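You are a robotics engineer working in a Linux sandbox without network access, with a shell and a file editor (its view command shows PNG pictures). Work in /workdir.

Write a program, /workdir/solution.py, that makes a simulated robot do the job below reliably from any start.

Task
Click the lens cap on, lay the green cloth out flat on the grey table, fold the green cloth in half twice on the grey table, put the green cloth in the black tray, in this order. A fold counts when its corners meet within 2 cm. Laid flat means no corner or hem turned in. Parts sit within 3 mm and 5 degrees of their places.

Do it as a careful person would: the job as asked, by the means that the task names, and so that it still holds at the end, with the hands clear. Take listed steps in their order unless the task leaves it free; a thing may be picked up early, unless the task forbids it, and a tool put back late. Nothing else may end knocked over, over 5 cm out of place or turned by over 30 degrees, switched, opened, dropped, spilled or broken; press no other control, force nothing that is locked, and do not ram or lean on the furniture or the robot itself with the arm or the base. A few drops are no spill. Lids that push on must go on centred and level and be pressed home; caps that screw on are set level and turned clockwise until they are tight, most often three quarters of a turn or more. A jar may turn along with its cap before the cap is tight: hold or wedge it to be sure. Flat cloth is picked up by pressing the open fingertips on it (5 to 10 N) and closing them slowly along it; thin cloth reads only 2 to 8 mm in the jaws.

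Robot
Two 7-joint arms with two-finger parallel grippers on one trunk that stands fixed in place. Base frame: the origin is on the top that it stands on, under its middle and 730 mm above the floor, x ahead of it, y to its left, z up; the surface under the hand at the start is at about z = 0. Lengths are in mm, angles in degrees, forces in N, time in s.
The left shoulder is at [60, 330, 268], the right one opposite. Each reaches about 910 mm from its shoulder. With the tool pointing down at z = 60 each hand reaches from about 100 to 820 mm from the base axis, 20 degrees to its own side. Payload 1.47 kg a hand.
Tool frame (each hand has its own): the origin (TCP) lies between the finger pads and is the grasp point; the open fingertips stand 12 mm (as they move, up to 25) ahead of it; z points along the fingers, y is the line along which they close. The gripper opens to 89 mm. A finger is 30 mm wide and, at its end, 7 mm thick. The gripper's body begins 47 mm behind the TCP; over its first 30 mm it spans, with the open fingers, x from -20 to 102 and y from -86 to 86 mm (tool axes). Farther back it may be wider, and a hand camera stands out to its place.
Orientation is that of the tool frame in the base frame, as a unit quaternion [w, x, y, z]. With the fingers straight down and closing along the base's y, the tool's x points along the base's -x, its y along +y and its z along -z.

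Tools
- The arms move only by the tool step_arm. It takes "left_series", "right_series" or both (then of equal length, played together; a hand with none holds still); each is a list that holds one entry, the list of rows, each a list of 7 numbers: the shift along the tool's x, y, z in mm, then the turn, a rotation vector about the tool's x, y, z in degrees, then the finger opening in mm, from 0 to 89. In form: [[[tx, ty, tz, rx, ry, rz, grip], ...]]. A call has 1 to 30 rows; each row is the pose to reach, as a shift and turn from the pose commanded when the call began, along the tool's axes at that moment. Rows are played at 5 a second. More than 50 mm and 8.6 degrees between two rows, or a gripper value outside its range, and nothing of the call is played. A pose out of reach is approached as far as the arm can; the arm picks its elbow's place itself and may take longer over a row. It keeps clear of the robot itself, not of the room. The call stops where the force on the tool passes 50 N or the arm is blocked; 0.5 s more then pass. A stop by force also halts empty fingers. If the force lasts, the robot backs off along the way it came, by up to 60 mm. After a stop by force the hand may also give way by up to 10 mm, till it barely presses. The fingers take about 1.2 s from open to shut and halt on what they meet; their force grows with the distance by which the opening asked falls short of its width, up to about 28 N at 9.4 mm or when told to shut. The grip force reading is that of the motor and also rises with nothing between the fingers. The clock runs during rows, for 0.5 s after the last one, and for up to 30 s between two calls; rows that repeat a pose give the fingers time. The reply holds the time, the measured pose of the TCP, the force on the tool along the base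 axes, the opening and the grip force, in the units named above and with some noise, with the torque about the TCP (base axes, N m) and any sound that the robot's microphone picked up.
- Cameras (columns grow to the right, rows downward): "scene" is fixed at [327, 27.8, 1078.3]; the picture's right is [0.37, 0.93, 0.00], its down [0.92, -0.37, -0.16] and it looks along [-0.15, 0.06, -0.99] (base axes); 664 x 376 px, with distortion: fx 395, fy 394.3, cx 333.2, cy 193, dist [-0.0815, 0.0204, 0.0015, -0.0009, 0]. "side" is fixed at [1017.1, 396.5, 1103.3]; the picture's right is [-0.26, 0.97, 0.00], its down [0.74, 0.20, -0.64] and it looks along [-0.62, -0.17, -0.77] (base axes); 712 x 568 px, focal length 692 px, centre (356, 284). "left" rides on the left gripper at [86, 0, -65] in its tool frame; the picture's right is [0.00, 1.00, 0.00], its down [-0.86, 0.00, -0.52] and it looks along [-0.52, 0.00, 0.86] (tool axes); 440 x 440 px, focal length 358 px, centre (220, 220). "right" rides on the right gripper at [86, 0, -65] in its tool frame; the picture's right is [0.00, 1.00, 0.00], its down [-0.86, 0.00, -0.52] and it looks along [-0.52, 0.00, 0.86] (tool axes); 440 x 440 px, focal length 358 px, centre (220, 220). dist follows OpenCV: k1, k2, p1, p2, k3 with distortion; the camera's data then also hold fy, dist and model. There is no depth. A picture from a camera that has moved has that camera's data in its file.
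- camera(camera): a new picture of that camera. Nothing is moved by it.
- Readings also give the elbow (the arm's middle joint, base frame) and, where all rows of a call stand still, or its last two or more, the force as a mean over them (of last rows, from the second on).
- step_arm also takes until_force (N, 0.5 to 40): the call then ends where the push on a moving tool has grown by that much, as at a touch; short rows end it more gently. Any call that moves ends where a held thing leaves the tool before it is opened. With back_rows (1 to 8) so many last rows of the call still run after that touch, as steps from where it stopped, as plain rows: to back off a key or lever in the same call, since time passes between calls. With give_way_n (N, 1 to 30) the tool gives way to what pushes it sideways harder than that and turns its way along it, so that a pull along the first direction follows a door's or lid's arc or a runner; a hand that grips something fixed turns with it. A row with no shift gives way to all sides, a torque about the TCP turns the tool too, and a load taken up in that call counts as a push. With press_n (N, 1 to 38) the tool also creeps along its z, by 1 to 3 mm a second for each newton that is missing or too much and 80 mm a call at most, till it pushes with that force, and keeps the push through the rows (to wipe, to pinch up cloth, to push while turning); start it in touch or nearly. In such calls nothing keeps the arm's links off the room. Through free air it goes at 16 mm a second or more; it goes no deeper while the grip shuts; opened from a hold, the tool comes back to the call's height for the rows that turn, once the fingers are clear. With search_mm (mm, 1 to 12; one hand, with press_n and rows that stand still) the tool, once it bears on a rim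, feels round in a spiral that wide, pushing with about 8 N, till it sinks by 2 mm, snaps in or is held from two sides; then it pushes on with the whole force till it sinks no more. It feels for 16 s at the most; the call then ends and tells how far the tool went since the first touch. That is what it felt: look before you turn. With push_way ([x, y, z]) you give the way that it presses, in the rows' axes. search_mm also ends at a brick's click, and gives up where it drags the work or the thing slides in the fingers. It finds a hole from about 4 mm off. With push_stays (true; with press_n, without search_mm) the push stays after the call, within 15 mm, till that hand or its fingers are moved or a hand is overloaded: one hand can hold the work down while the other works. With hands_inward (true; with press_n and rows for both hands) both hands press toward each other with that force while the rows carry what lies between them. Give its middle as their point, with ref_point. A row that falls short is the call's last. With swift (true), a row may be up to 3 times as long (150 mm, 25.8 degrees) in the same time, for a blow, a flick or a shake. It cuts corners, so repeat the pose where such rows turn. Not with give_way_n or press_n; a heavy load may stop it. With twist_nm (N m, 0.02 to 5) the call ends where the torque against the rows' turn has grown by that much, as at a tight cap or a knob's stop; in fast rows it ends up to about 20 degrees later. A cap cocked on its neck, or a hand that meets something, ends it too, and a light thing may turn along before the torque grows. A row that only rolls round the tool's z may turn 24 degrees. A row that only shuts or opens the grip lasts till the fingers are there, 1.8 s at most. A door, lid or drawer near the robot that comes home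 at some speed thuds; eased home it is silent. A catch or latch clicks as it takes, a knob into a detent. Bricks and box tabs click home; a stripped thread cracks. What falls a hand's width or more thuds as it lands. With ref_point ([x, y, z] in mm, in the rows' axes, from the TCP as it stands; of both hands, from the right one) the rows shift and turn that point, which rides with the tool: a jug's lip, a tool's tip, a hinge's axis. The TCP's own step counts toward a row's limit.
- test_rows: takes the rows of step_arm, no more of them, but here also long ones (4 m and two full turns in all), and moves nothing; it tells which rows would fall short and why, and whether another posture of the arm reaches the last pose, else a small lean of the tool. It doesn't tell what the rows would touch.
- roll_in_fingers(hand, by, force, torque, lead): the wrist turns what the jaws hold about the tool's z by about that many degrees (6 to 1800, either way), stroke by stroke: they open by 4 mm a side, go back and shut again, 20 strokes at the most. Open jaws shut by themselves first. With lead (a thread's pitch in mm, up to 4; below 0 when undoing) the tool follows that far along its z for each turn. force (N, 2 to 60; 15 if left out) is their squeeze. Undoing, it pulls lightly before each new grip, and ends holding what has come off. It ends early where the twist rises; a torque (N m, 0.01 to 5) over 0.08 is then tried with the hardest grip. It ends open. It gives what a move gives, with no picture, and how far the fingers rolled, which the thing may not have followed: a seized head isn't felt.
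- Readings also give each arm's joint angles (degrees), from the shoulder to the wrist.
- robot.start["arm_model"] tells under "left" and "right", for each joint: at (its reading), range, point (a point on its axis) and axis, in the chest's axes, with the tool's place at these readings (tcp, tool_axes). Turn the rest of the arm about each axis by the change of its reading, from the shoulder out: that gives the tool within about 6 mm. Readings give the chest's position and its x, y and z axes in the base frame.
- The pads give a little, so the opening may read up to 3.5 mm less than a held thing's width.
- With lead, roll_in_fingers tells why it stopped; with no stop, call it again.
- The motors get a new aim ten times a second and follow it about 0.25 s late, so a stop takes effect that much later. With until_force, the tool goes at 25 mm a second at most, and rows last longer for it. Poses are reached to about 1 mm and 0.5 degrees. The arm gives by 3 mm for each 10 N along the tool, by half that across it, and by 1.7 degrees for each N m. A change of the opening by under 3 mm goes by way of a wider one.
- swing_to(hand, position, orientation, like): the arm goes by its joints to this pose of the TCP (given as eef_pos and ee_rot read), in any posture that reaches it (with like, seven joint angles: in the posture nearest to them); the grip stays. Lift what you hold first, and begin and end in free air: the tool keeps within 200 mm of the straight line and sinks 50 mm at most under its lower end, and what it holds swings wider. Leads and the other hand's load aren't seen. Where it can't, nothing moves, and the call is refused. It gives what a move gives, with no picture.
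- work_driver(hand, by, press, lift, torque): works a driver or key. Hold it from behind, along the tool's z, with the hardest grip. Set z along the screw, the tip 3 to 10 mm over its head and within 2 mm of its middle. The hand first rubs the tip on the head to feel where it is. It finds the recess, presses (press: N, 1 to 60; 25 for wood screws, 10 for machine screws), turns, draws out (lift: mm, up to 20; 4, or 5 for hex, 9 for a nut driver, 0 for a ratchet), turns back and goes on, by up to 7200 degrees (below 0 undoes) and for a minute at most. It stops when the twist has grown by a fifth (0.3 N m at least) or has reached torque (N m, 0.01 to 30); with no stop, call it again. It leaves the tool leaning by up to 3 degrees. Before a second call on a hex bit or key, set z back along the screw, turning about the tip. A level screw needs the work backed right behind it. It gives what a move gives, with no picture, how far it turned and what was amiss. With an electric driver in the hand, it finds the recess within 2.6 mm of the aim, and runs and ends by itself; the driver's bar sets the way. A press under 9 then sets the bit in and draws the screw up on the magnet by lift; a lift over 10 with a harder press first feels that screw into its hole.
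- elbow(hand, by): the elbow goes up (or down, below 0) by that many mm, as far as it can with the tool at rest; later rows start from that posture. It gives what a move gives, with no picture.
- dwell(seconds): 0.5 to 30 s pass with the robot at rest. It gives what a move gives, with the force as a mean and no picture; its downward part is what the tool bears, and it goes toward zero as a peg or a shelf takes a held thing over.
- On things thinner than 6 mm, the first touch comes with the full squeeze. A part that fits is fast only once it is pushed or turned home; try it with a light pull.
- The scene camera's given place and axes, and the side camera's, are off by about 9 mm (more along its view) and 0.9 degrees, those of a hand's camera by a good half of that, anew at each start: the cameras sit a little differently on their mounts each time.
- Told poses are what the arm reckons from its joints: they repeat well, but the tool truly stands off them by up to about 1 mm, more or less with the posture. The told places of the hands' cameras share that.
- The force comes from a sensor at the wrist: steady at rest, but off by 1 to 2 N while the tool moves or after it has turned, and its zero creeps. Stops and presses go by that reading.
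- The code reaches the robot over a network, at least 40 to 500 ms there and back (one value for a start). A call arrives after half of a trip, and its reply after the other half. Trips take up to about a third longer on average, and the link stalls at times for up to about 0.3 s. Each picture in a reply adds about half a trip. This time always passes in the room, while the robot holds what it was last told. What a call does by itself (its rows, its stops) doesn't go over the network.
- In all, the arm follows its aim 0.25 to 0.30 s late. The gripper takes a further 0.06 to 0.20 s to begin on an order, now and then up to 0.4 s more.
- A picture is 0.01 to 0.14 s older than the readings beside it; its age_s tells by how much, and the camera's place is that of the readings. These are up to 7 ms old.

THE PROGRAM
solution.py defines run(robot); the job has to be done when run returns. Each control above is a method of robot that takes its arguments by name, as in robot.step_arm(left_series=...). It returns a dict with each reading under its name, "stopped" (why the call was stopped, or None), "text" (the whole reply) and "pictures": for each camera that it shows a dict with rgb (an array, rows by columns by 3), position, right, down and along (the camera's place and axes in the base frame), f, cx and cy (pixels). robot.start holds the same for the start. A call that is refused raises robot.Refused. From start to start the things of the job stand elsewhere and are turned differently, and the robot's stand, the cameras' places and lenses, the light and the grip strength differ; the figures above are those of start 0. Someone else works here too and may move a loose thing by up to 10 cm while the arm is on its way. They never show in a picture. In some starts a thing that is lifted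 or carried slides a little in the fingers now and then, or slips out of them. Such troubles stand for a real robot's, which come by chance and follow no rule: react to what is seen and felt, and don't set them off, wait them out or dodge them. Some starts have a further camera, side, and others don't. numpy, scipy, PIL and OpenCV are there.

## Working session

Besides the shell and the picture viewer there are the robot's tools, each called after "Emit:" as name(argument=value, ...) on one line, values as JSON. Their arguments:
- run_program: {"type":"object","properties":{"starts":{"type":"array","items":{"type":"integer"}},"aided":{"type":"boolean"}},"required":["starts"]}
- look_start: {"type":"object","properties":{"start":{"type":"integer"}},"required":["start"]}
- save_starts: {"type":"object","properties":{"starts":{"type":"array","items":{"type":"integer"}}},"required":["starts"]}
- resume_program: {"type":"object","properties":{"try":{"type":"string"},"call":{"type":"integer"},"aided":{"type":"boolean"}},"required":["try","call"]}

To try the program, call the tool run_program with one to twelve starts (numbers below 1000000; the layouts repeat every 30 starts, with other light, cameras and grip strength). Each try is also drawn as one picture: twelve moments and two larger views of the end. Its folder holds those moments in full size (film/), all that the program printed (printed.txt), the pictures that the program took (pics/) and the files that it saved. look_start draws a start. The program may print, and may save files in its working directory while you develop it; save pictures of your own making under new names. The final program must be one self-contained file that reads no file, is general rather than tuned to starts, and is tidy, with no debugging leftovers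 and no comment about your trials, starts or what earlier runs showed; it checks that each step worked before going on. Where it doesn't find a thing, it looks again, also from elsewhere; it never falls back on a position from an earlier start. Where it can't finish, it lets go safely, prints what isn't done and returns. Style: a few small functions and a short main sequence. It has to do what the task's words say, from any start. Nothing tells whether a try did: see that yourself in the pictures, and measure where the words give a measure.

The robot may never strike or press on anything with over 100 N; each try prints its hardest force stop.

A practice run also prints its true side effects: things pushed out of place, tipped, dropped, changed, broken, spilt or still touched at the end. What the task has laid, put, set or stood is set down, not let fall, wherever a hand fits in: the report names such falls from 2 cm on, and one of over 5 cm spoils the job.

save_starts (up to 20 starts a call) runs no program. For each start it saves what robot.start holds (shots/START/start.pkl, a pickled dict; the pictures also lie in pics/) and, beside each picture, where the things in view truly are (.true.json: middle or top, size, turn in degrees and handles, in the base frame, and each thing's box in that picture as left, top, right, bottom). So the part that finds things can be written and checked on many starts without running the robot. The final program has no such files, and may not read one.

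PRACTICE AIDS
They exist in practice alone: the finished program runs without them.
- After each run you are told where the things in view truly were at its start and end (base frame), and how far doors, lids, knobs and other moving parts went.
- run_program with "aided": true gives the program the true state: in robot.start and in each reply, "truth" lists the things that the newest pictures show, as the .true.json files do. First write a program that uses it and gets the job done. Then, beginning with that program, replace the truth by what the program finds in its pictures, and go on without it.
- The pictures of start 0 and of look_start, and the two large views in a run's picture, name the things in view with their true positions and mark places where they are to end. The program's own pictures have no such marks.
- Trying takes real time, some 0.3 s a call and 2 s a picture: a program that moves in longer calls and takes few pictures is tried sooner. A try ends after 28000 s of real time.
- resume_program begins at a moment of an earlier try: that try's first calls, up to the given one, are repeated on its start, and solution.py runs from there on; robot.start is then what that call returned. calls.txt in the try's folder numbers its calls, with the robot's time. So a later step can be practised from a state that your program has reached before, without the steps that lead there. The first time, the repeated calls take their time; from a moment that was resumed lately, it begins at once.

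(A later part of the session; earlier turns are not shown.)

```bash
cd /workdir && cat src/b_see.py
```

```text
# ---------------------------------------------------------------- pictures

class View:
    """A picture with its geometry, put right by the error of the camera's mount."""

    def __init__(self, picture, frame, error):
        self.picture = picture
        self.rgb = np.asarray(picture["rgb"], np.float32)
        told = frame.apply([picture[key] for key in ("right", "down", "along")])
        self.place = frame.apply(picture["position"]) + error[:3] @ told
        self.axes = Rotation.from_rotvec(error[3:], degrees=True).as_matrix() @ told

    def project(self, points):
        local = (points - self.place) @ self.axes.T
        centre = np.array([self.picture["cx"], self.picture["cy"]]) - 0.5
        return centre + self.picture["f"] * local[..., :2] / np.maximum(local[..., 2:], 1.0)

    def colours(self, points):
        """The colours seen at a 2-d array of points; NaN outside the picture."""
        pixels = self.project(points).astype(np.float32)
        return cv2.remap(self.rgb, pixels[..., 0], pixels[..., 1], cv2.INTER_LINEAR, borderValue=(np.nan,) * 3)

    def shades(self, points):
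        """Log brightness at a 2-d array of points; NaN where the cloth hides them."""
        rgb = self.colours(points)
        return np.where(is_green(rgb), np.nan, np.log(rgb.mean(-1) + 15))


def is_green(rgb):
    red, green, blue = np.moveaxis(rgb, -1, 0)
    return (green > 1.3 * red + 3) & (green > 1.2 * blue + 3)


def largest_outline(mask):
    outlines, _ = cv2.findContours(mask.astype(np.uint8), cv2.RETR_EXTERNAL, cv2.CHAIN_APPROX_NONE)
    return max(outlines, key=cv2.contourArea)[:, 0] if outlines else None


def find_cap(view, near, within, free=np.eye(3)[:2], arc=180):
    """The middle of the red cap's lower rim, sought along the ways `free`; None if it is not that near.

    The silhouette is used as far as `arc` to both sides of its top, which is the near side of the rim.
    """
    red, green, blue = np.moveaxis(cv2.GaussianBlur(view.rgb, (0, 0), 0.7), -1, 0)
    excess = red - np.maximum(green, blue)
    labels, _ = ndimage.label((excess > 0.36 * red + 4) & (green < 1.3 * blue + 12)
                              & (excess > 0.3 * ndimage.maximum_filter(excess, 31)))
    within_edge = excess > np.maximum(0.42 * ndimage.maximum_filter(excess, 11), 7)
    shell = np.concatenate([circle(radius, np.arange(0, 360, 4)) + (0, 0, z) for radius, z in CAP_PROFILE])
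    ways = unit(np.linspace(-arc, arc, 25) - 90)
    area = cv2.contourArea(cv2.convexHull(view.project(near + shell).astype(np.float32)))
    for label in 1 + np.flatnonzero(np.bincount(labels.ravel())[1:] > 0.3 * area):
        mask = ndimage.binary_dilation(labels == label, iterations=3) & within_edge
        extent = (largest_outline(mask) @ ways).max(0) + 0.3
        fit = optimize.least_squares(lambda shift: (view.project(near + shift @ free + shell) @ ways).max(0) - extent,
                                     np.zeros(len(free)), loss="soft_l1", f_scale=0.7)
        whole = mask[1:-1, 1:-1].sum() == mask.sum()
        find_cap.last = np.median(abs(fit.fun)).round(2), round(area ** 0.5)  # DEV
        if whole and np.median(abs(fit.fun)) < 0.9 + 0.006 * area ** 0.5 and length(fit.x) < within:
            return near + fit.x @ free
    return None


def find_lens(view, room):
    """The foot of the lens, by its dark front rim with the lighter table all round; None if it is not in view."""
    feet = grid(view.place[:2] - 400, view.place[:2] + 400, 0, 2)
    table, top = view.shades(feet), view.shades(feet + (0, 0, LENS_HEIGHT))

    def around(shade, radius):
        steps = np.round(circle(radius / 2, np.arange(0, 360, 15))).astype(int)
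        return np.array([np.roll(shade, (y, x), (0, 1)) for x, y, _ in steps])

    beside = np.fmax(around(table, LENS_RADIUS + 7), around(top, LENS_RADIUS + 7))
    score = np.sort(np.nan_to_num(beside - around(top, LENS_RADIUS - 3.5)), 0)[1:4].mean(0)
    score[(room.margin(feet) < 10) | (room.off_tray(feet[..., :2]) < 10) | (length(feet) < 110)] = 0
    foot = feet.reshape(-1, 3)[score.argmax()]
    LOG('lens', foot.round(), score.max().round(2), score[length(feet - foot) > 50].max().round(2))
    return foot if score.max() > 0.28 else None


def find_ring(view, near, within):
    """The middle of the bright ring round the lens, from close by; None if it is not that near."""
    arc = circle(RING_RADIUS, bearing(view.place[:2] - near[:2]) + np.linspace(-62, 62, 49))

    def contrast(middles):
        below, on, above = (view.shades(middles[:, None] + arc + (0, 0, z)) for z in (-3.5, 0, 3.5))
        return np.nan_to_num(on - np.maximum(below, above)).mean(1)

    def off_ring(middle, rays):
        return length(view.place + rays * (middle[2] - view.place[2]) / rays[:, 2:] - middle) - RING_RADIUS

    middles = grid(near[:2] - within, near[:2] + within, RING_HEIGHT).reshape(-1, 3)
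    middle = middles[np.argmax(contrast(middles))]
    across = np.outer(np.linspace(-4, 4, 41), (0, 0, 1))
    for _ in range(6):
        shade = np.nan_to_num(view.colours(middle + arc[:, None] + across).mean(-1))
        weight = np.maximum(shade - (shade.max(1) + shade.min(1))[:, None] / 2, 1e-6)
        crest = middle + arc + weight @ across / weight.sum(1)[:, None]
        middle = optimize.least_squares(off_ring, middle, args=(crest - view.place,), loss="cauchy", f_scale=0.3).x
    return middle if contrast(middle[None])[0] > 0.4 and abs(middle[2] - RING_HEIGHT) < 16 else None


def find_tray(view, near):
    """(x, y, yaw) of the dark rectangle of the tray's rim, which lies lengthwise on the table."""
    ends = np.array([(1, 1), (-1, 1), (-1, -1), (1, -1)])
    rim = np.concatenate([np.linspace(a, b, 20)[2:-2] for a, b in zip(ends, np.roll(ends, -1, 0))])

    def best_fit(middle, within, yaws, band):
        middles = grid(middle - within, middle + within, TRAY_HEIGHT, within / 20).reshape(-1, 1, 3)
        out, dark = (np.array([view.shades(middles + (rim * TRAY / 2 + step * np.trunc(rim)) @ axes(yaw) @ np.eye(2, 3))
                               for yaw in yaws]) for step in (band, -band))
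        scores = np.clip(np.nan_to_num(out - dark), -0.3, 1.2).mean(-1)
        row, column = np.unravel_index(scores.argmax(), scores.shape)
        return at(middles[column, 0], yaws[row]), scores.max()

    tray, _ = best_fit(near[:2], 200, np.arange(-42, 43, 6), 12)
    tray, score = best_fit(tray[:2], 40, tray[2] + np.arange(-8, 9), 3)
    LOG('tray', tray.round(1), round(score, 2))
    require(score > 0.2, "the tray is not in sight")
    return tray


def find_table(views, middle):
    """(yaw, y of the edge, x of the end) of the table's corner, which is greyer than the floor."""
    points = grid(middle - 340, middle + 340, 0, 3)
    points[..., :2] += np.random.default_rng(0).uniform(0, 3, points[..., :2].shape)
    rgb = np.array([view.colours(points) for view in views])
    tint = np.log(rgb + 5) @ (-0.5, 1, -0.5)
    usable = (rgb.mean(-1) > 0.45 * np.nanmedian(rgb)) & (abs(tint) < 0.2) & (length(points[..., :2] - middle) < 339)
    places = np.broadcast_to(points[..., :2], usable.shape + (2,))[usable] - middle
    tint = np.clip(tint[usable] - np.percentile(tint[usable], 30), 0, 0.06)
    angles, steps = np.arange(0, 360, 0.25), []
    for angle in angles:
        bins = (places @ unit(angle) + 340).astype(int)
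        profile = np.bincount(bins, tint, 680) / (np.bincount(bins, None, 680) + 18)
        steps.append(ndimage.gaussian_filter1d(profile, 3, order=1))
    best, offsets = np.max(steps, 1), np.argmax(steps, 1) - 339.5 + middle @ unit(angles)
    end = np.argmax(np.minimum(best, np.roll(best, 360)) + 0.5 * (best + np.roll(best, 360)))
    return angles[end], 4 - offsets[end - 360], offsets[end] - 5


class Cloth:
    """The cloth's outline on the table, as one overview shows it."""

    def __init__(self, view, height=2.0):
        self.origin, self.height = np.round(view.place[:2]) - 380, height
        image = view.colours(grid(self.origin, self.origin + 760, height))
        self.image = image  # DEV
        mask = ndimage.binary_opening(is_green(cv2.GaussianBlur(image, (0, 0), 0.8)))
        pixels = largest_outline(ndimage.binary_closing(mask, iterations=2))
        require(pixels is not None and cv2.contourArea(pixels) > 4000, "the cloth is not in sight")
        if cv2.contourArea(pixels, oriented=True) < 0:
            pixels = pixels[::-1].copy()
        self.mask = cv2.fillPoly(np.zeros(mask.shape, np.float32), [pixels], 1.0)
        self.outline = pixels + self.origin         # runs anticlockwise
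        self.middle = np.argwhere(self.mask).mean(0)[::-1] + self.origin
        self.spread = self.mask.sum() / CLOTH ** 2
        roughness = self.roughness(np.nan_to_num(np.log(image[..., 1] + 5)))
        bends = {int(np.argmin(length(pixels - bend))) for bend in cv2.approxPolyDP(pixels, 4, True)[:, 0]}
        # For each bend of the outline: how much it looks like one of the cloth's own corners, 0 to 1.
        self.bends = {k: self.squareness(k) / (1 + (roughness[pixels[k, 1], pixels[k, 0]] / 0.022) ** 2)
                      for k in bends}

    def roughness(self, shade):
        """How much the shading varies round each point, as it does over creases."""
        core = ndimage.binary_erosion(self.mask, iterations=4).astype(np.float32)

        def blur(values, sigma):
            return cv2.GaussianBlur(values * core, (0, 0), sigma) / (cv2.GaussianBlur(core, (0, 0), sigma) + 1e-6)

        return blur(np.hypot(*np.gradient(blur(shade, 2))), 22)

    def squareness(self, index):
        """1 where the outline makes a crisp right angle, falling to 0 for other shapes."""
        arms, misfit = np.roll(self.outline, -index, 0) - self.outline[index], 0.0
        for reach, usual, tolerance in ((14, 100, 24), (45, 94, 16), (70, 93, 35)):
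            far = arms[length(arms) >= min(reach, length(arms).max())]
            misfit += (((bearing(far[-1]) - bearing(far[0])) % 360 - usual) / tolerance) ** 2
        return np.exp(-misfit)

    def cover(self, points):
        return ndimage.map_coordinates(self.mask, np.moveaxis(points - self.origin, -1, 0)[::-1], order=1)

    def stretch(self, first, last):
        """The outline from one index on to another."""
        return np.roll(self.outline, -first, 0)[:(last - first) % len(self.outline) + 1]

    def quadrangle(self):
        """Corners of the four straight sides that fit the outline best, anticlockwise."""
        corners = cv2.boxPoints(cv2.minAreaRect(self.outline.astype(np.float32))).astype(float)
        for _ in range(3):
            sides = np.roll(corners, -1, 0) - corners
            offsets = self.outline[:, None] - corners
            share = (offsets * sides).sum(-1) / length(sides) ** 2
            nearest = np.argmin(length(offsets - np.clip(share, 0, 1)[..., None] * sides), 1)
            lines = []
            for k in range(4):
                points = self.outline[(nearest == k) & (abs(share[:, k] - 0.5) < 0.46)]
                if len(points) < 10:
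                    return corners
                dx, dy, x, y = cv2.fitLine(points.astype(np.float32), cv2.DIST_HUBER, 0, 0.01, 0.01).ravel()
                lines.append([dy, -dx, dx * y - dy * x])
            meets = np.cross(np.roll(lines, 1, 0), lines)
            if abs(meets[:, 2]).min() < 0.5:
                return corners
            corners = meets[:, :2] / meets[:, 2:]
        return corners

    def is_rectangle(self, short, long, slack):
        """Whether the outline is a rectangle with sides in those ranges, to within `slack`."""
        corners = self.quadrangle()
        sides = np.sort(length(np.roll(corners, -1, 0) - corners))
        cut_off = length(self.outline[:, None] - corners).min(0).max()
        stray = max(abs(cv2.pointPolygonTest(corners.astype(np.float32), point.tolist(), True))
                    for point in self.outline)
        LOG('rect', sides.round().astype(int).tolist(), round(cut_off), round(stray))
        return (short[0] < sides[0] and sides[1] < short[1] and long[0] < sides[2] and sides[3] < long[1]
                and max(cut_off, stray) < slack)

    def side(self, way):
        """The ends, anticlockwise, of the side that faces along `way`."""
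        corners = self.quadrangle()
        sides = corners - np.roll(corners, 1, 0)
        k = np.argmax(sides @ unit(way + 90) / length(sides))
        return corners[[k - 1, k]]

    def frame(self, way):
        """The middle of the side opposite the one that faces along `way`, and axes that point at that one."""
        origin = self.side(way + 180).mean(0)
        return origin, axes(bearing(self.side(way).mean(0) - origin))
```

```bash
cd /workdir && cat src/c_room.py src/d_cap.py
```

```text
# ---------------------------------------------------------------- the table and what stands on it

class Room:
    """What is known of the table and the things on it."""

    def __init__(self, edge, end, tray):
        self.edge, self.end = edge, end     # y of the long edge, x of the end
        self.tray = self.tray_home = tray
        self.lens = None

    def margin(self, points):
        """How far points lie inside the table's edge and end."""
        return np.minimum(points[..., 1] - self.edge, self.end - points[..., 0])

    def off_tray(self, points):
        return outside(points - self.tray[:2], TRAY, self.tray[2])

    def off_lens(self, middles, size, yaw=0.0):
        """How far rectangles with those middles keep off the lens."""
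        return outside(self.lens[:2] - middles, size, yaw) - LENS_RADIUS

    def free_patch(self, width, depth=CLOTH, hands=0.0):
        """The middle of a patch of that size clear of the tray and the edges and, wider by `hands`, of the lens."""
        middles = grid((self.end - 400, self.edge), (self.end, self.edge + 300), 0, 3)[..., :2].reshape(-1, 2)
        clear = np.min([self.margin(middles + (width / 2, -depth / 2)),
                        (self.off_lens(middles, (width + hands, depth + 40)) - 10) / 2,
                        middles[:, 0] - width / 2 - (self.tray[0] + TRAY[0] / 2) - 15], 0)
        handy = length(middles - (self.end - 200, self.edge + depth / 2))
        return middles[np.argmax(np.minimum(clear, 10) - 0.02 * handy)]


def lookouts(rig):
    """Overviews from one place after another in front of the left arm."""
    for turn, radius in ((10, 280), (-40, 280), (35, 300), (-20, 430), (-75, 300), (-10, 240)):
        heading = rig.ahead + turn
        rig.swing(LEFT, viewpoint(at(rig.shoulder[LEFT] + radius * unit(heading), 0), OVERHEAD, heading, -8))
        yield rig.look()


def first_found(views, find, what):
    for view in views:
        try:
            found = find(view)
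        except Setback:
            continue
        if found is not None:
            return found
    raise Setback(f"{what} is nowhere to be seen")


def mount_error(frame, *marks):
    """The error of the camera's mount that makes views agree. Each mark is a list of (view, place seen)."""
    def misfit(guess):
        rays = [View(view.picture, frame, guess[:6]).project(at(place, seen[2])) - view.project(seen)
                for place, sightings in zip(guess[6:].reshape(-1, 2), marks) for view, seen in sightings]
        return np.r_[guess[:6] / MOUNT_PLAY, np.ravel(rays) / 0.3]

    fit = optimize.least_squares(misfit, np.r_[np.zeros(6), np.ravel([sightings[0][1][:2] for sightings in marks])])
    LOG('mount', fit.x.round(2), (0.3 * fit.fun[6:]).round(1))
    require(abs(fit.fun).max() < 6, "the views don't agree")
    return fit.x[:6]


def explore(rig):
    """Look round: find the cloth, the table's corner beside it and the tray, and calibrate the camera."""
    rig.use_frame(0.0)
    rig.camera_error = np.zeros(6)
    rig.swing(RIGHT, rig.rest)
    further = lookouts(rig)
    around = [next(further), next(further)]
    middle = first_found(chain(around[::-1], further), Cloth, "the cloth").middle
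    above = []
    for turn in (-80, -15, 55):
        rig.go(LEFT, viewpoint(at(middle, 0), OVERHEAD, rig.facing(middle) + turn))
        above.append(rig.look())
    caps = ((view, find_cap(view, at(view.place, 0), 700)) for view in around + above)
    marks = [(view, at(Cloth(view).middle, 2)) for view in above], [pair for pair in caps if pair[1] is not None]
    rig.camera_error = mount_error(rig.frame, *filter(None, marks))
    yaw, edge, end = find_table([rig.view(view.picture) for view in above], middle)
    LOG('table', yaw, round(edge), round(end))
    rig.use_frame(yaw)
    view = rig.view(above[1].picture)
    room = Room(edge, end, find_tray(view, view.place))
    require(min(room.margin(np.array([room.tray[:2], *rig.shoulder.values()]))) > 0, "the table's edges are unclear")
    return room


def overview(rig, room, wide=False):
    """Look down on the end of the table, if `wide` as far as the parked tray, with the right hand out of the way."""
    back, height = (325, OVERHEAD + 60) if wide else (225, OVERHEAD - 60)
    rig.rise(150)
    rig.swing(RIGHT, rig.rest)
    rig.swing(LEFT, viewpoint(np.array([room.end - back, room.edge + 150, 0]), height, -90))
    if rig.grip[LEFT] < 70:
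        rig.go(LEFT, Pose(grip=OPEN))
    view = rig.look()
    cap = find_cap(view, at(room.lens, SEAT), 150)
    if cap is not None:
        room.lens = cap
    return view


def slide_tray(rig, room, route):
    """Take the tray by its near wall and slide it through the places (x, y, yaw) of the route."""
    def on_wall(tray, height=36.0):
        return Pose(at(tray[:2] + (-30, -TRAY[1] / 2 + 1) @ axes(tray[2]), height), aim(tray[2]))

    require(rig.go(RIGHT, on_wall(room.tray, 130)._replace(grip=30), on_wall(room.tray, 62))
            and rig.go(RIGHT, on_wall(room.tray), until_force=8), "the fingers don't get down to the tray's wall")
    rig.go(RIGHT, Pose(grip=SHUT))
    require(rig.holds(RIGHT), "the fingers missed the tray's wall")
    rig.go(RIGHT, *map(on_wall, route), step=25)
    rig.go(RIGHT, Pose(grip=24))
    room.tray = find_tray(overview(rig, room, wide=True), route[-1])
    require(length(room.tray[:2] - route[-1][:2]) < 20 and abs(room.tray[2] - route[-1][2]) < 8,
            "the tray didn't come along")


def tray_lane(room):
    """The y along which the tray passes the lens."""
    return np.clip(room.lens[1] - TRAY[1] / 2 - LENS_RADIUS - 20, room.edge + 40, room.edge + 90)


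def park_tray(rig, room):
    """Slide the tray out of the way, unless it is there; gives an overview."""
    view = overview(rig, room, wide=True)
    x, y, yaw = room.tray = find_tray(view, room.tray)
    stop, lane = room.end - 535, tray_lane(room)
    if abs(x - stop) < 22 and abs(y - lane) < 30 and abs(yaw) < 9:
        return view
    slide_tray(rig, room, np.array([(x, lane, yaw / 2), (max(x - 60, stop), lane, 0), (stop, lane, 0)]))
    return rig.look()


def return_tray(rig, room):
    room.tray = find_tray(overview(rig, room, wide=True), room.tray)
    (x, _, yaw), lane = room.tray_home, tray_lane(room)
    slide_tray(rig, room, np.array([(x - 60, lane, 0), (x, lane, yaw / 2), room.tray_home]))


# ---------------------------------------------------------------- the lens cap

def go_round(rig, pose):
    """Take the left hand to a pose in an arc round its shoulder."""
    shoulder = rig.shoulder[LEFT]
    ends = [(length(place[:2] - shoulder), rig.facing(place), place[2], t)
            for t, place in enumerate((rig.place(LEFT), pose.place))]
    turn = Slerp([0, 1], Rotation.concatenate([rig.turn(LEFT), pose.turn]))
    require(rig.go(LEFT, *(Pose(at(shoulder + radius * unit(angle), height), turn(t), pose.grip)
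                           for radius, angle, height, t in np.linspace(*ends, 7)[1:])), "the left hand is held up")


def close_look(rig, target):
    go_round(rig, viewpoint(target, 200, rig.facing(target), -52))
    return rig.look()


def on_cap(foot, heading, lean):
    """The pose that has a cap, standing at `foot`, between the fingertips."""
    turn = aim(heading, lean)
    return Pose(foot + at(-8 * unit(heading), 9) - turn.apply([0, 0, 21.5]), turn)


def raised(pose, by):
    return pose._replace(place=pose.place + (0, 0, by))


def locate_lens(rig, room):
    def find(view):
        foot = find_lens(view, room)
        return None if foot is None else find_ring(close_look(rig, at(foot, RING_HEIGHT)), foot, 25)

    return first_found(lookouts(rig), find, "the lens")


def locate_cap(rig):
    def find(view):
        foot = find_cap(view, at(view.place, 0), 700)
        return None if foot is None else find_cap(close_look(rig, at(foot, 16)), foot, 30, np.eye(3))

    return first_found(lookouts(rig), find, "the cap")


def cap_grasp(rig, room, cap, lean):
    """The grasp of the cap that leaves the hand the most room."""
    def room_for_hand(heading):
        fingers_and_camera = cap[:2] + [(0, -46), (0, 46), (110, 0)] @ axes(heading)
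        return min(room.off_lens(cap[:2] + 45 * unit(heading), (140, 140), heading),
                   np.clip(room.off_tray(fingers_and_camera).min() - 10, -10, 20)) - abs(heading - rig.facing(cap)) / 4

    for heading in sorted(rig.facing(cap) + np.arange(-75, 76, 15), key=room_for_hand, reverse=True):
        grasp = on_cap(at(cap, 0), heading, lean)._replace(grip=74)
        if rig.can_go(LEFT, grasp):
            return grasp
    raise Setback("the cap is out of reach")


def grip_cap(rig, cap, grasp):
    """Close the fingers on the cap; gives its place in the tool's frame."""
    cap = find_cap(rig.look(), cap, 12, np.eye(3))
    require(cap is not None, "the cap has been moved")
    rig.go(LEFT, raised(grasp, 22), step=25)
    require(rig.go(LEFT, grasp, until_force=4), "the fingers met something")
    rig.go(LEFT, Pose(grip=40))
    require(abs(rig.gap(LEFT) - 54.5) < 2.5, "the cap is not in the fingers")
    return rig.turn(LEFT).inv().apply(cap - rig.place(LEFT))


def centre_cap(rig, room, held):
    """Bring the held cap just over the lens, also if it has sunk in the fingers."""
    level = False
    for tolerance in (0.7, 0.7, 0.7, 1.0, 1.0, 1.5, 2.0):
        view, cap = rig.look(), rig.place(LEFT) + rig.turn(LEFT).apply(held)
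        seen = find_cap(view, cap - (0, 0, 4), 7, np.array([view.axes[0], (0, 0, 1)]), arc=55)
        if seen is not None:
            level, cap, held = True, seen, rig.turn(LEFT).inv().apply(seen - rig.place(LEFT))
        ring = find_ring(view, room.lens, 20)
        require(ring is not None, "the lens is not where it was")
        ring += (ring - view.place) * (room.lens[2] - ring[2]) / (ring[2] - view.place[2])
        offset = ring + at(-unit(rig.facing(ring)), SEAT - RING_HEIGHT + 11) - cap
        LOG('centre', offset.round(1), seen is not None, held.round(1), SPY.T.get('lens cap', {}).get('tilt'))
        if length(offset[:2]) < tolerance and abs(offset[2]) < 2.5:
            return require(level, "the cap has tilted in the fingers")
        offset[2] = max(offset[2], -6)
        rig.go(LEFT, Pose(rig.place(LEFT) + offset * (1 - 0.3 / max(length(offset[:2]), 1))), least=2)
    raise Setback("the cap won't line up with the lens")


def press_down(rig, *forces):
    """Press straight down with one force after another, until something clicks; tells whether it did."""
    for force in forces:
        rig.go(LEFT, Pose(), least=5, push_way=rig.turn(LEFT).inv().apply([0, 0, -1]).tolist(), press_n=force)
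        if "heard: snap" in rig.state["text"]:
            return True
    return False


def release_cap(rig, clear):
    rig.go(LEFT, Pose(), Pose(grip=74), least=2)
    rig.rise(clear, [LEFT])


def put_cap_back(rig, grasp):
    above = raised(grasp, HOVER)._replace(grip=None)
    if rig.holds(LEFT) and rig.place(LEFT)[2] > HOVER:
        rig.rise(above.place[2], [LEFT])
        go_round(rig, above)
        rig.go(LEFT, Pose(grasp.place - (0, 0, 3)), until_force=5)
    release_cap(rig, above.place[2])


def is_capped(rig, room, within):
    view = close_look(rig, at(room.lens, RING_HEIGHT))
    ring = find_ring(view, room.lens, 20)
    LOG('capped', within, SPY.T.get('lens cap'), SPY.T.get('camera lens'))
    return ring is not None and find_cap(view, ring + (0, 0, SEAT - RING_HEIGHT), within, np.eye(3)) is not None


def cap_lens(rig, room):
    """Set the cap on the lens, let it go and click it home with the fingertips."""
    room.lens, cap = locate_lens(rig, room), locate_cap(rig)
    nearest = length(np.array([cap[:2], room.lens[:2]]) - rig.shoulder[LEFT]).min()
    lean = np.interp(nearest, (100, 170), (-35, -25))       # the wrist needs the room
    grasp, over_lens = cap_grasp(rig, room, cap, lean), on_cap(at(room.lens, HOVER), rig.facing(room.lens), lean)
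    clear = over_lens.place[2]
    go_round(rig, raised(grasp, HOVER))
    try:
        held = grip_cap(rig, cap, grasp)
        rig.rise(clear, [LEFT])
        go_round(rig, over_lens)
        centre_cap(rig, room, held)
        clicked = press_down(rig, 6, 10)
        seated = Pose(rig.place(LEFT), rig.turn(LEFT), 74)
        release_cap(rig, clear + 8)
        rig.go(LEFT, Pose(grip=SHUT))
        clicked |= press_down(rig, 6, 22, 36)
        rig.rise(clear + 25, [LEFT])
        if not is_capped(rig, room, 8 if clicked else 2.5):
            go_round(rig, raised(seated, 25))
            rig.go(LEFT, seated, until_force=4)
            rig.go(LEFT, Pose(grip=40))
            raise Setback("the cap didn't click")
    except Setback:
        put_cap_back(rig, grasp)
        raise
```

```bash
cd /workdir && cat src/e_cloth.py
```

```text
# ---------------------------------------------------------------- handling the cloth

ALONG = {LEFT: aim(-90), RIGHT: aim(-90)}                   # the fingers close along the line
ACROSS = {LEFT: aim(0, 15), RIGHT: aim(0)}                  # or across it,
LEANING_APART = {LEFT: aim(0, -8), RIGHT: aim(0, 20)}       # also where they have to come close together


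class Hold(namedtuple("Hold", "middle line span stance opening", defaults=(ALONG, NIP))):
    """A level line with a hand at each end, the left one ahead; `stance` is each hand's turn from the line."""

    def poses(self, height, middle=None, roll=0.0, grip=None):
        """The poses that have the fingertips on the line, taken to that height and middle."""
        middle = self.middle if middle is None else np.array(middle)
        frame = Rotation.from_euler("ZX", [self.line, roll], degrees=True)
        return {hand: Pose(at(middle + SIDE[hand] * self.span / 2 * unit(self.line), height)
                           - (frame * turn).apply([0, 0, TIP]), frame * turn, grip)
                for hand, turn in self.stance.items()}

    def shifted(self, rig, shift=(0, 0), up=0.0, apart=0.0, grip=None):
        """The poses that the hands have now, shifted."""
        return {hand: Pose(rig.place(hand) + at(shift + SIDE[hand] * apart / 2 * unit(self.line), up), grip=grip)
                for hand in self.stance}


def hold_between(left, right):
    return Hold((left + right) / 2, bearing(left - right), length(left - right))


def single_hold(rig, hand, point, closing, opening=NIP):
    """One hand's hold on a point, with the fingers closing that way."""
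    facing = rig.facing(point, hand)
    return Hold(point, facing + wrap(closing - 90 - facing, 180), 0, {hand: aim(0)}, opening)


def in_reach(rig, hold):
    return all(255 < length(pose.place[:2] - rig.shoulder[hand]) < REACH for hand, pose in hold.poses(0).items())


def make_way(rig, hand):
    """Take the other hand out of the way."""
    if hand == LEFT:
        rig.swing(RIGHT, rig.rest)
    else:
        rig.swing(LEFT, Pose(at(rig.shoulder[LEFT] + (400, -100), 300), aim(0)))


def press_on(rig, hold):
    """Press the open fingertips on the cloth; gives the height that they came to."""
    require(rig.move(hold.poses(110, grip=hold.opening)), "the hands can't get over the cloth")
    rig.move(hold.poses(12), step=30)
    require(not rig.state["stopped"], "the hands met something over the cloth")
    rig.move(hold.shifted(rig), least=5, press_n=7)
    return np.mean([rig.place(hand)[2] for hand in hold.stance]) - TIP


def carry(rig, *waypoints, step=36.0):
    """Move with the cloth in hand, and make sure that it is still there."""
    rig.move(*waypoints, step=step)
    require(not rig.state["stopped"] and all(map(rig.holds, waypoints[0])), "the cloth is not in the fingers")


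def pinch(rig, hold):
    """Close the pressed fingertips slowly along the cloth, and lift it a little; gives the new hold."""
    slack = np.clip(hold.span - 160, 0, hold.opening - 6) if hold.stance is ALONG else 0
    press_on(rig, hold)
    rig.move(hold.shifted(rig, apart=-slack, grip=SHUT), least=6, press_n=7)
    rig.move(hold.shifted(rig), least=2, press_n=3)
    carry(rig, hold.shifted(rig, up=30), step=15)
    return hold._replace(span=hold.span - slack)


def slide(rig, hold, pivot, goal, turn=0.0):
    """Slide the cloth under the fingertips, so that its point `pivot` comes to `goal` while it turns by `turn`."""
    shift = goal + (hold.middle - pivot) @ axes(turn) - hold.middle
    shift *= 1 + 1.5 / max(length(shift), 3)        # the arms give a little
    turn += np.clip(turn, -4, 4) if hold.span == 0 else 0
    height = press_on(rig, hold)
    rig.move(*(hold._replace(line=hold.line + t * turn).poses(height, hold.middle + t * t * shift)
               for t in np.linspace(0, 1, 2 + int(abs(turn) / 7.5))[1:]), step=16, press_n=7)


def clamp(rig, room, hem):
    """Take a side that juts over the table's edge near its ends, with one finger of each hand under all layers."""
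    (right, _), (left, _) = hem
    right, left, stance = (right + 25, left - 25, ACROSS) if left - right > 220 else (right + 25, left - 10, LEANING_APART)
    hold = Hold(np.array([(right + left) / 2, room.edge]), 0, max(left - right, 120), stance)
    flap = room.edge - hem[:, 1].mean()

    def lower_finger_at(inward, height, opening):
        inward, height = (inward, height) + (opening / 2, -12.5 * (opening / OPEN) ** 3) @ axes(SCOOP)
        return hold.poses(height, hold.middle + (0, inward), SCOOP, opening)

    rig.rise()
    rig.move(hold.poses(110, hold.middle, 10, 88), lower_finger_at(-18 - flap, 14, 88))
    require(rig.move(lower_finger_at(10 - flap, -33, 88), step=25), "the fingers don't get under the hem")
    PEEK(rig, 'under')
    rig.move(lower_finger_at(-9, -18, 88), lower_finger_at(-8, 0, 72),
             *(lower_finger_at(-7, 7.5, opening) for opening in (54, 36, 18, SHUT)), least=4)
    PEEK(rig, 'clamped', 1)
    LOG('gaps', rig.gap(LEFT), rig.gap(RIGHT), 'F', *(rig.frame.apply(rig.state[h + '_wrist_force']).round() for h in HANDS))
    require(all(map(rig.holds, HANDS)), "the fingers missed the hem")
    return hold


def let_hem_fall(rig, hold, way):
    """Open the leading fingers, so that the clamped hem tips over along `way`, and lift the hands off."""
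    rig.move(hold.shifted(rig, 14 * unit(way), 1, grip=30), hold.shifted(rig, 24 * unit(way), 45), least=4)


def lay_diagonally(rig, room, hand):
    """Lay the cloth that hangs from one hand down across the free part of the table."""
    middle = room.free_patch(CLOTH)
    end, way, hang = (middle + (120, 105), 39, 380) if hand == LEFT else (middle + (-60, 100), 90, 260)
    hold, start = Hold(end, way, 0, {hand: ALONG[hand]}), end - (hang + 25) * unit(way)
    carry(rig, hold.poses(330, rig.place(hand)[:2]), hold.poses(hang + 60, start))
    carry(rig, hold.poses(hang + 20, start), hold.poses(hang - 12, start + 45 * unit(way)), hold.poses(15), step=26)
    rig.move(hold.shifted(rig, 15 * unit(way), grip=60), least=4)
    rig.rise()


def lift_taut(rig, room, hold):
    """Lift the pinched cloth and draw it taut in the air, along the table; gives the new hold."""
    station = room.free_patch(CLOTH) - (0, 30)
    carry(rig, *(hold._replace(line=(1 - t) * hold.line).poses(170 + 180 * t ** 0.5, (1 - t) * hold.middle + t * station)
                 for t in np.linspace(0.05, 1, 5)))
    hold = hold._replace(middle=station, line=0)
    rig.move(hold._replace(span=min(hold.span + 150, 390)).poses(350), until_force=2)
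    span = length(rig.place(LEFT) - rig.place(RIGHT))
    LOG('span', round(hold.span), round(span), 'gaps', rig.gap(LEFT), rig.gap(RIGHT))
    return hold._replace(span=span - 5)


def draw_in(rig, room, hold, end, roll=0.0):
    """Lower the hanging cloth beside the table and draw it in over the edge."""
    x, beside = end[0], room.edge - 30
    carry(rig, hold.poses(370, (x, beside), -25), hold.poses(150, (x, beside), -10), hold.poses(70, (x, beside + 50)),
          hold.poses(22, end - (0, 45), roll), hold.poses(9, end, roll), step=32)


def set_down(rig, room):
    """After a setback: lay down what the hands still hold of the cloth, and open them."""
    holding = [hand for hand in HANDS if rig.holds(hand) and rig.place(hand)[2] > 70][:1]
    rig.move({hand: Pose(grip=36) for hand in HANDS if hand not in holding})
    rig.rise()
    for hand in holding:
        make_way(rig, hand)
        lay_diagonally(rig, room, hand)


# ---------------------------------------------------------------- spreading the cloth

def pinch_point(cloth, room, near, closing, spare):
    """The point closest to `near` where both fingertips land on cloth that lies firm, with some to spare."""
    points = near + grid((-90, -90), (91, 91), 0, 2)[..., :2].reshape(-1, 2)
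    points = points[(cloth.cover(points) > 0.5) & (room.off_lens(points, (134, 40), closing) > 2)]
    for offset in np.linspace(-1, 1, 5) * (NIP / 2 + spare):
        tip = points[:, None] + np.c_[np.full(15, offset), np.linspace(-14, 14, 15)] @ axes(closing)
        firm = (room.margin(tip) > -5) | (room.off_tray(tip) < 0)
        points = points[((cloth.cover(tip) * firm).mean(1) > 0.62) & (abs(room.off_tray(tip) + 5).min(1) > 12)]
    return points[np.argmin(length(points - near))] if len(points) else None


def hold_at_ends(rig, cloth, room, start, end, spare):
    """The hold near two places of the outline; None if the hands can't take it."""
    line = wrap(bearing(end - start) - 35, 180) + 35
    right, left = (pinch_point(cloth, room, place, line, spare) for place in sorted((start, end), key=unit(line).dot))
    if left is None or right is None:
        return None
    hold = hold_between(left, right)
    return hold if hold.span > 165 and in_reach(rig, hold) else None


def hems(cloth, held_side):
    """(merit, start, end) of the stretches of the outline that look like a free hem, best first."""
    choices = []
    for first, last in permutations(cloth.bends, 2):
        points = cloth.stretch(first, last)
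        chord = points[-1] - points[0]
        share, outward = length(chord) / CLOTH, unit(bearing(chord) - 90)
        worse, better = sorted([cloth.bends[first], cloth.bends[last]])
        merit = (np.interp(share, (0.64, 0.92, 0.97), (0.64, 0.92, 0.97 + 1.2 * cloth.spread ** 3)) + better + 0.6 * worse
                 - abs((points - points[0]) @ outward).max() / 40 - 0.7 * (outward @ held_side > 0.8))
        if 0.64 < share < 1.08 and merit > 0.7:
            choices.append((merit, points[0], points[-1]))
    return sorted(choices, key=lambda choice: -choice[0])[:12]


def far_pairs(cloth, held_side, random):
    """(0, one, other) of the outline's tips that lie far apart and look most like free corners, best first."""
    def merit(pair):
        ends = cloth.outline[list(pair)]
        return (length(ends[1] - ends[0]) / CLOTH + 0.3 * sum(map(cloth.bends.get, pair))
                - (ends.mean(0) - cloth.middle) @ held_side / 160 + random.uniform(0, 0.15))

    tips = list(cloth.bends)
    tips = [tips[k] for k in cv2.convexHull(cloth.outline[tips].astype(np.float32), returnPoints=False)[:, 0]]
    return [(0, *cloth.outline[list(pair)]) for pair in sorted(combinations(tips, 2), key=merit, reverse=True)[:12]]


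def corner_hold(rig, cloth, room, held_side, spare, random):
    """The left hand's hold on what looks most like a free corner."""
    def merit(index):
        arm = cloth.outline[index] - cloth.middle
        return cloth.bends[index] + (length(arm) - arm @ held_side) / 400 + random.uniform(0, 0.15)

    for index in sorted(cloth.bends, key=merit, reverse=True):
        corner = cloth.outline[index]
        inward = cloth.outline[length(cloth.outline - corner) < 50].mean(0) - corner
        point = pinch_point(cloth, room, corner, bearing(inward) + 90, spare)
        if point is not None and in_reach(rig, hold := single_hold(rig, LEFT, point, bearing(inward) + 90)):
            return hold
    raise Setback("the cloth offers no hold")


def hang_by_tips(rig, room, hold):
    """Pinch the cloth up at two places, let the rest fall open and lay it down again."""
    hold = lift_taut(rig, room, pinch(rig, hold))
    depth = min(CLOTH, CLOTH ** 2 / (hold.span + 64))
    draw_in(rig, room, hold, room.free_patch(hold.span + 64, depth, 90) + (0, depth / 2 - 30))
    rig.move(hold.shifted(rig, apart=NIP - 6, grip=NIP), least=4)


def hang_by_hem(rig, room, hold, hem_middle):
    """Slide a whole hem over the table's edge, hang the cloth up by it and lay it down again."""
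    x, y = room.free_patch(CLOTH)
    jutting = np.array([x, room.edge - FLAP])
    slide(rig, hold, hem_middle, jutting, -hold.line)
    hold = clamp(rig, room, jutting + [(-CLOTH / 2, 0), (CLOTH / 2, 0)])
    carry(rig, hold.poses(110, jutting + (0, 70), 15), hold.poses(350, jutting + (0, 120), -10))
    draw_in(rig, room, hold, jutting + (0, CLOTH - 40), -6)
    let_hem_fall(rig, hold, 90)
    slide(rig, hold._replace(middle=jutting + (0, CLOTH - 70), span=240), jutting - (0, 16), (x, y - CLOTH / 2))


def comb(rig, room, hold):
    """Slide the cloth out by its far side until the near side hangs down and falls open, and slide it back taut."""
    x, y = room.free_patch(CLOTH)
    slide(rig, hold, hold.middle, (x, room.edge + 140), -hold.line)
    rig.move(hold.shifted(rig, (0, y + CLOTH / 2 - 55 - room.edge - 140)), step=14, press_n=7)


def iron(rig, room, cloth, corner):
    """Turn a corner's tip out: one fingertip pins the cloth while the other wipes outward."""
    way = bearing(corner - cloth.middle)
    hold = single_hold(rig, LEFT if length(corner - rig.shoulder[LEFT]) > 280 else RIGHT, corner - 42 * unit(way), way, 4)
    if room.off_lens(corner - 18 * unit(way), (140, 50), way) > 0 and in_reach(rig, hold):
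        make_way(rig, *hold.stance)
        press_on(rig, hold)
        rig.move(hold.shifted(rig, 24 * unit(way), grip=52), least=10, press_n=7)
        rig.rise()


def spread_once(rig, room, cloth, last_move, stuck, random):
    """Make the move that suits how the cloth lies; gives its name."""
    if cloth.spread > 0.93 and room.margin(cloth.outline).min() <= -6 and last_move != "slide":
        DEBUG(cloth, None, "slide")
        far = hold_between(*cloth.side(90))
        slide(rig, far._replace(middle=far.middle - 55 * unit(far.line + 90), span=220), far.middle,
              room.free_patch(CLOTH) + (0, CLOTH / 2), -far.line)
        return "slide"
    turned_in = [corner for corner in cloth.quadrangle() if 7.5 < length(cloth.outline - corner).min() < 22]
    if cloth.spread > 0.95 and turned_in and last_move != "iron":
        DEBUG(cloth, None, "iron")
        for corner in turned_in:
            iron(rig, room, cloth, corner)
        return "iron"
    held_side = np.array({"corner": unit(39), "tips": (0, 1)}.get(last_move, (0, 0)))
    choices = [] if stuck else hems(cloth, held_side) + far_pairs(cloth, held_side, random)
    spare = random.uniform(12, 30) if last_move == "miss" else 9
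    for merit, start, end in choices:
        way, middle = bearing(end - start), (start + end) / 2
        hold = Hold(middle + 55 * unit(way + 90), wrap(way, 180), 200)
        if merit > 1.6 and length(end - start) > CLOTH - 25 and cloth.spread > 0.6 and in_reach(rig, hold):
            if abs(way) < 50:
                DEBUG(cloth, hold, f"hem {merit:.2f} {length(end - start):.0f}")
                hang_by_hem(rig, room, hold, middle)
                return "hem"
            if abs(way) > 160 and cloth.spread > 0.75 and last_move != "comb":
                DEBUG(cloth, hold, f"comb {merit:.2f} {length(end - start):.0f}")
                comb(rig, room, hold)
                return "comb"
    for merit, start, end in choices:
        if hold := hold_at_ends(rig, cloth, room, start, end, spare):
            DEBUG(cloth, hold, f"tips {merit:.2f} {length(end - start):.0f}")
            hang_by_tips(rig, room, hold)
            return "tips"
    hold = corner_hold(rig, cloth, room, held_side, spare, random)
    DEBUG(cloth, hold, "corner")
    pinch(rig, hold)
    lay_diagonally(rig, room, LEFT)
    return "corner"


def spread_cloth(rig, room):
    """Work on the cloth until it lies flat as a whole square; gives its outline."""
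    random, move, spreads = np.random.default_rng(0), None, []
    for _ in range(ROUNDS):
        view = persist(3, park_tray, rig, room, recover=set_down)
        cloth = first_found(chain([view], lookouts(rig)), Cloth, "the cloth")
        if cloth.spread > 0.9:
            cloth = Cloth(overview(rig, room))
        whole = (0.96 * CLOTH, 1.05 * CLOTH)
        if cloth.spread > 0.95 and cloth.is_rectangle(whole, whole, 9) and room.margin(cloth.outline).min() > -6:
            DEBUG(cloth, None, "flat")
            return cloth
        if rig.state["t"] > TMAX: break  # DEV
        spreads = [cloth.spread] if move == "corner" else spreads + [cloth.spread]
        stuck = (move == "tips" and cloth.spread < 0.3
                 or len(spreads) > 3 and max(spreads[-3:]) < min(spreads[-4] + 0.08, 0.65))
        try:
            move = spread_once(rig, room, cloth, move, stuck, random)
        except Setback as setback:
            print("Trying again:", setback)
            move = "miss"
            set_down(rig, room)
    DEBUG(Cloth(overview(rig, room)), None, "last")
    raise Setback("the cloth won't lie flat")


# ---------------------------------------------------------------- folding the cloth and putting it away

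def line_up(rig, room, cloth, way, goal):
    """Turn and slide the cloth until its side that faced `way` lies along the table's edge, its middle at `goal`.

    Gives the cloth's outline and that side's ends, which are reckoned from the rest, as a jutting hem droops.
    """
    origin, frame = cloth.frame(way)
    ends = (cloth.side(way) - origin) @ frame.T
    for tolerance in (3, 3.5, 4, 5, 6):
        hem, turn = origin + ends @ frame, wrap(-bearing((ends[1] - ends[0]) @ frame))
        LOG('edge', (hem - goal).round(1).tolist(), round(turn, 1))
        if abs(hem[:, 1] - goal[1]).max() < tolerance and abs(hem[:, 0].mean() - goal[0]) < 15:
            return cloth, hem
        if cloth.spread > 0.75:
            leading = 0.82 if goal[1] < hem[:, 1].mean() else 0.18
            hold = Hold(origin + leading * (hem.mean(0) - origin), -turn, 220)
        elif cloth.spread > 0.37:
            hold = Hold((origin + hem.mean(0)) / 2, 90 - turn, 210)
        else:
            hold = Hold((origin + hem.mean(0)) / 2 + 20 * unit(-135 - turn), 45 - turn, 0, {LEFT: ALONG[LEFT]}, 80)
        slide(rig, hold, hem.mean(0), goal, turn)
        cloth = Cloth(overview(rig, room), cloth.height)
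        origin, frame = cloth.frame(-90)
        DEBUG(cloth, None, "fold-edge")
    raise Setback("the cloth won't come to the table's edge")


def fold(rig, room, cloth, way, x):
    """Bring the side that faces `way` over the table's edge at `x`, and lay it on the opposite one."""
    cloth, hem = line_up(rig, room, cloth, way, (x, room.edge - FLAP))
    near, far = hold_between(*hem[::-1]), hold_between(*cloth.side(90))
    hold = clamp(rig, room, hem)
    stroke = far.middle - near.middle - (0, 2 * (room.edge - near.middle[1]))
    LOG('fold', far.middle.round(1), round(far.line, 1), round(near.line, 1), round(far.span), round(near.span), stroke.round(1))
    carry(rig, *(hold._replace(line=t * (far.line + near.line)).poses(height, hold.middle + t * stroke, roll)
                 for t, height, roll in ((0.1, 40, SCOOP), (0.33, 95, 15), (0.52, 102, 7), (0.82, 48, -3), (1, 12, -8))),
          step=16)
    PEEK(rig, 'down'); LOG('gaps', rig.gap(LEFT), rig.gap(RIGHT))
    let_hem_fall(rig, hold, 90)
    return Cloth(overview(rig, room), 2 * cloth.height + 1)


def fold_twice(rig, room, cloth):
    cloth = fold(rig, room, cloth, -90, room.free_patch(CLOTH)[0])
    DEBUG(cloth, None, "fold1")
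    CHECK(cloth.is_rectangle((140, 162), (300, 326), 10), "the first fold is not even")
    return fold_again(rig, room, cloth)


def fold_again(rig, room, cloth):
    cloth = fold(rig, room, cloth, 180, room.end - 270)
    DEBUG(cloth, None, "fold2")
    CHECK(cloth.is_rectangle((140, 168), (140, 168), 12), "the second fold is not even")
    return cloth


def put_in_tray(rig, room, cloth):
    """Lift the cloth by its four hems and lay it in the tray."""
    cloth, hem = line_up(rig, room, cloth, 180, (room.end - 270, room.edge - FLAP - 4))
    room.tray = find_tray(overview(rig, room, wide=True), room.tray)
    hold = clamp(rig, room, hem)
    carry(rig, hold.poses(60, hold.middle + (0, 25), 15), hold.poses(175, hold.middle + (0, 110)), step=20)
    hold = hold._replace(line=room.tray[2])
    middle, inward = room.tray[:2] + 30 * unit(hold.line), unit(hold.line + 90)
    carry(rig, hold.poses(175, middle + 75 * inward), step=22)
    PEEK(rig, 'hung'); LOG('gaps', rig.gap(LEFT), rig.gap(RIGHT))
    carry(rig, *(hold.poses(height, middle + along * inward, roll) for height, along, roll in
                 ((140, 75, 0), (112, 55, 0), (45, -10, 5), (TRAY_FLOOR + 9, -42, 10))), step=14)
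    PEEK(rig, 'laid')
    let_hem_fall(rig, hold, hold.line - 90)
    cloth = Cloth(overview(rig, room, wide=True), 10)
    DEBUG(cloth, None, "tray")
    CHECK(cloth.is_rectangle((140, 168), (140, 168), 12) and room.off_tray(cloth.outline).max() < 0,
          "the cloth doesn't lie neatly in the tray")
```

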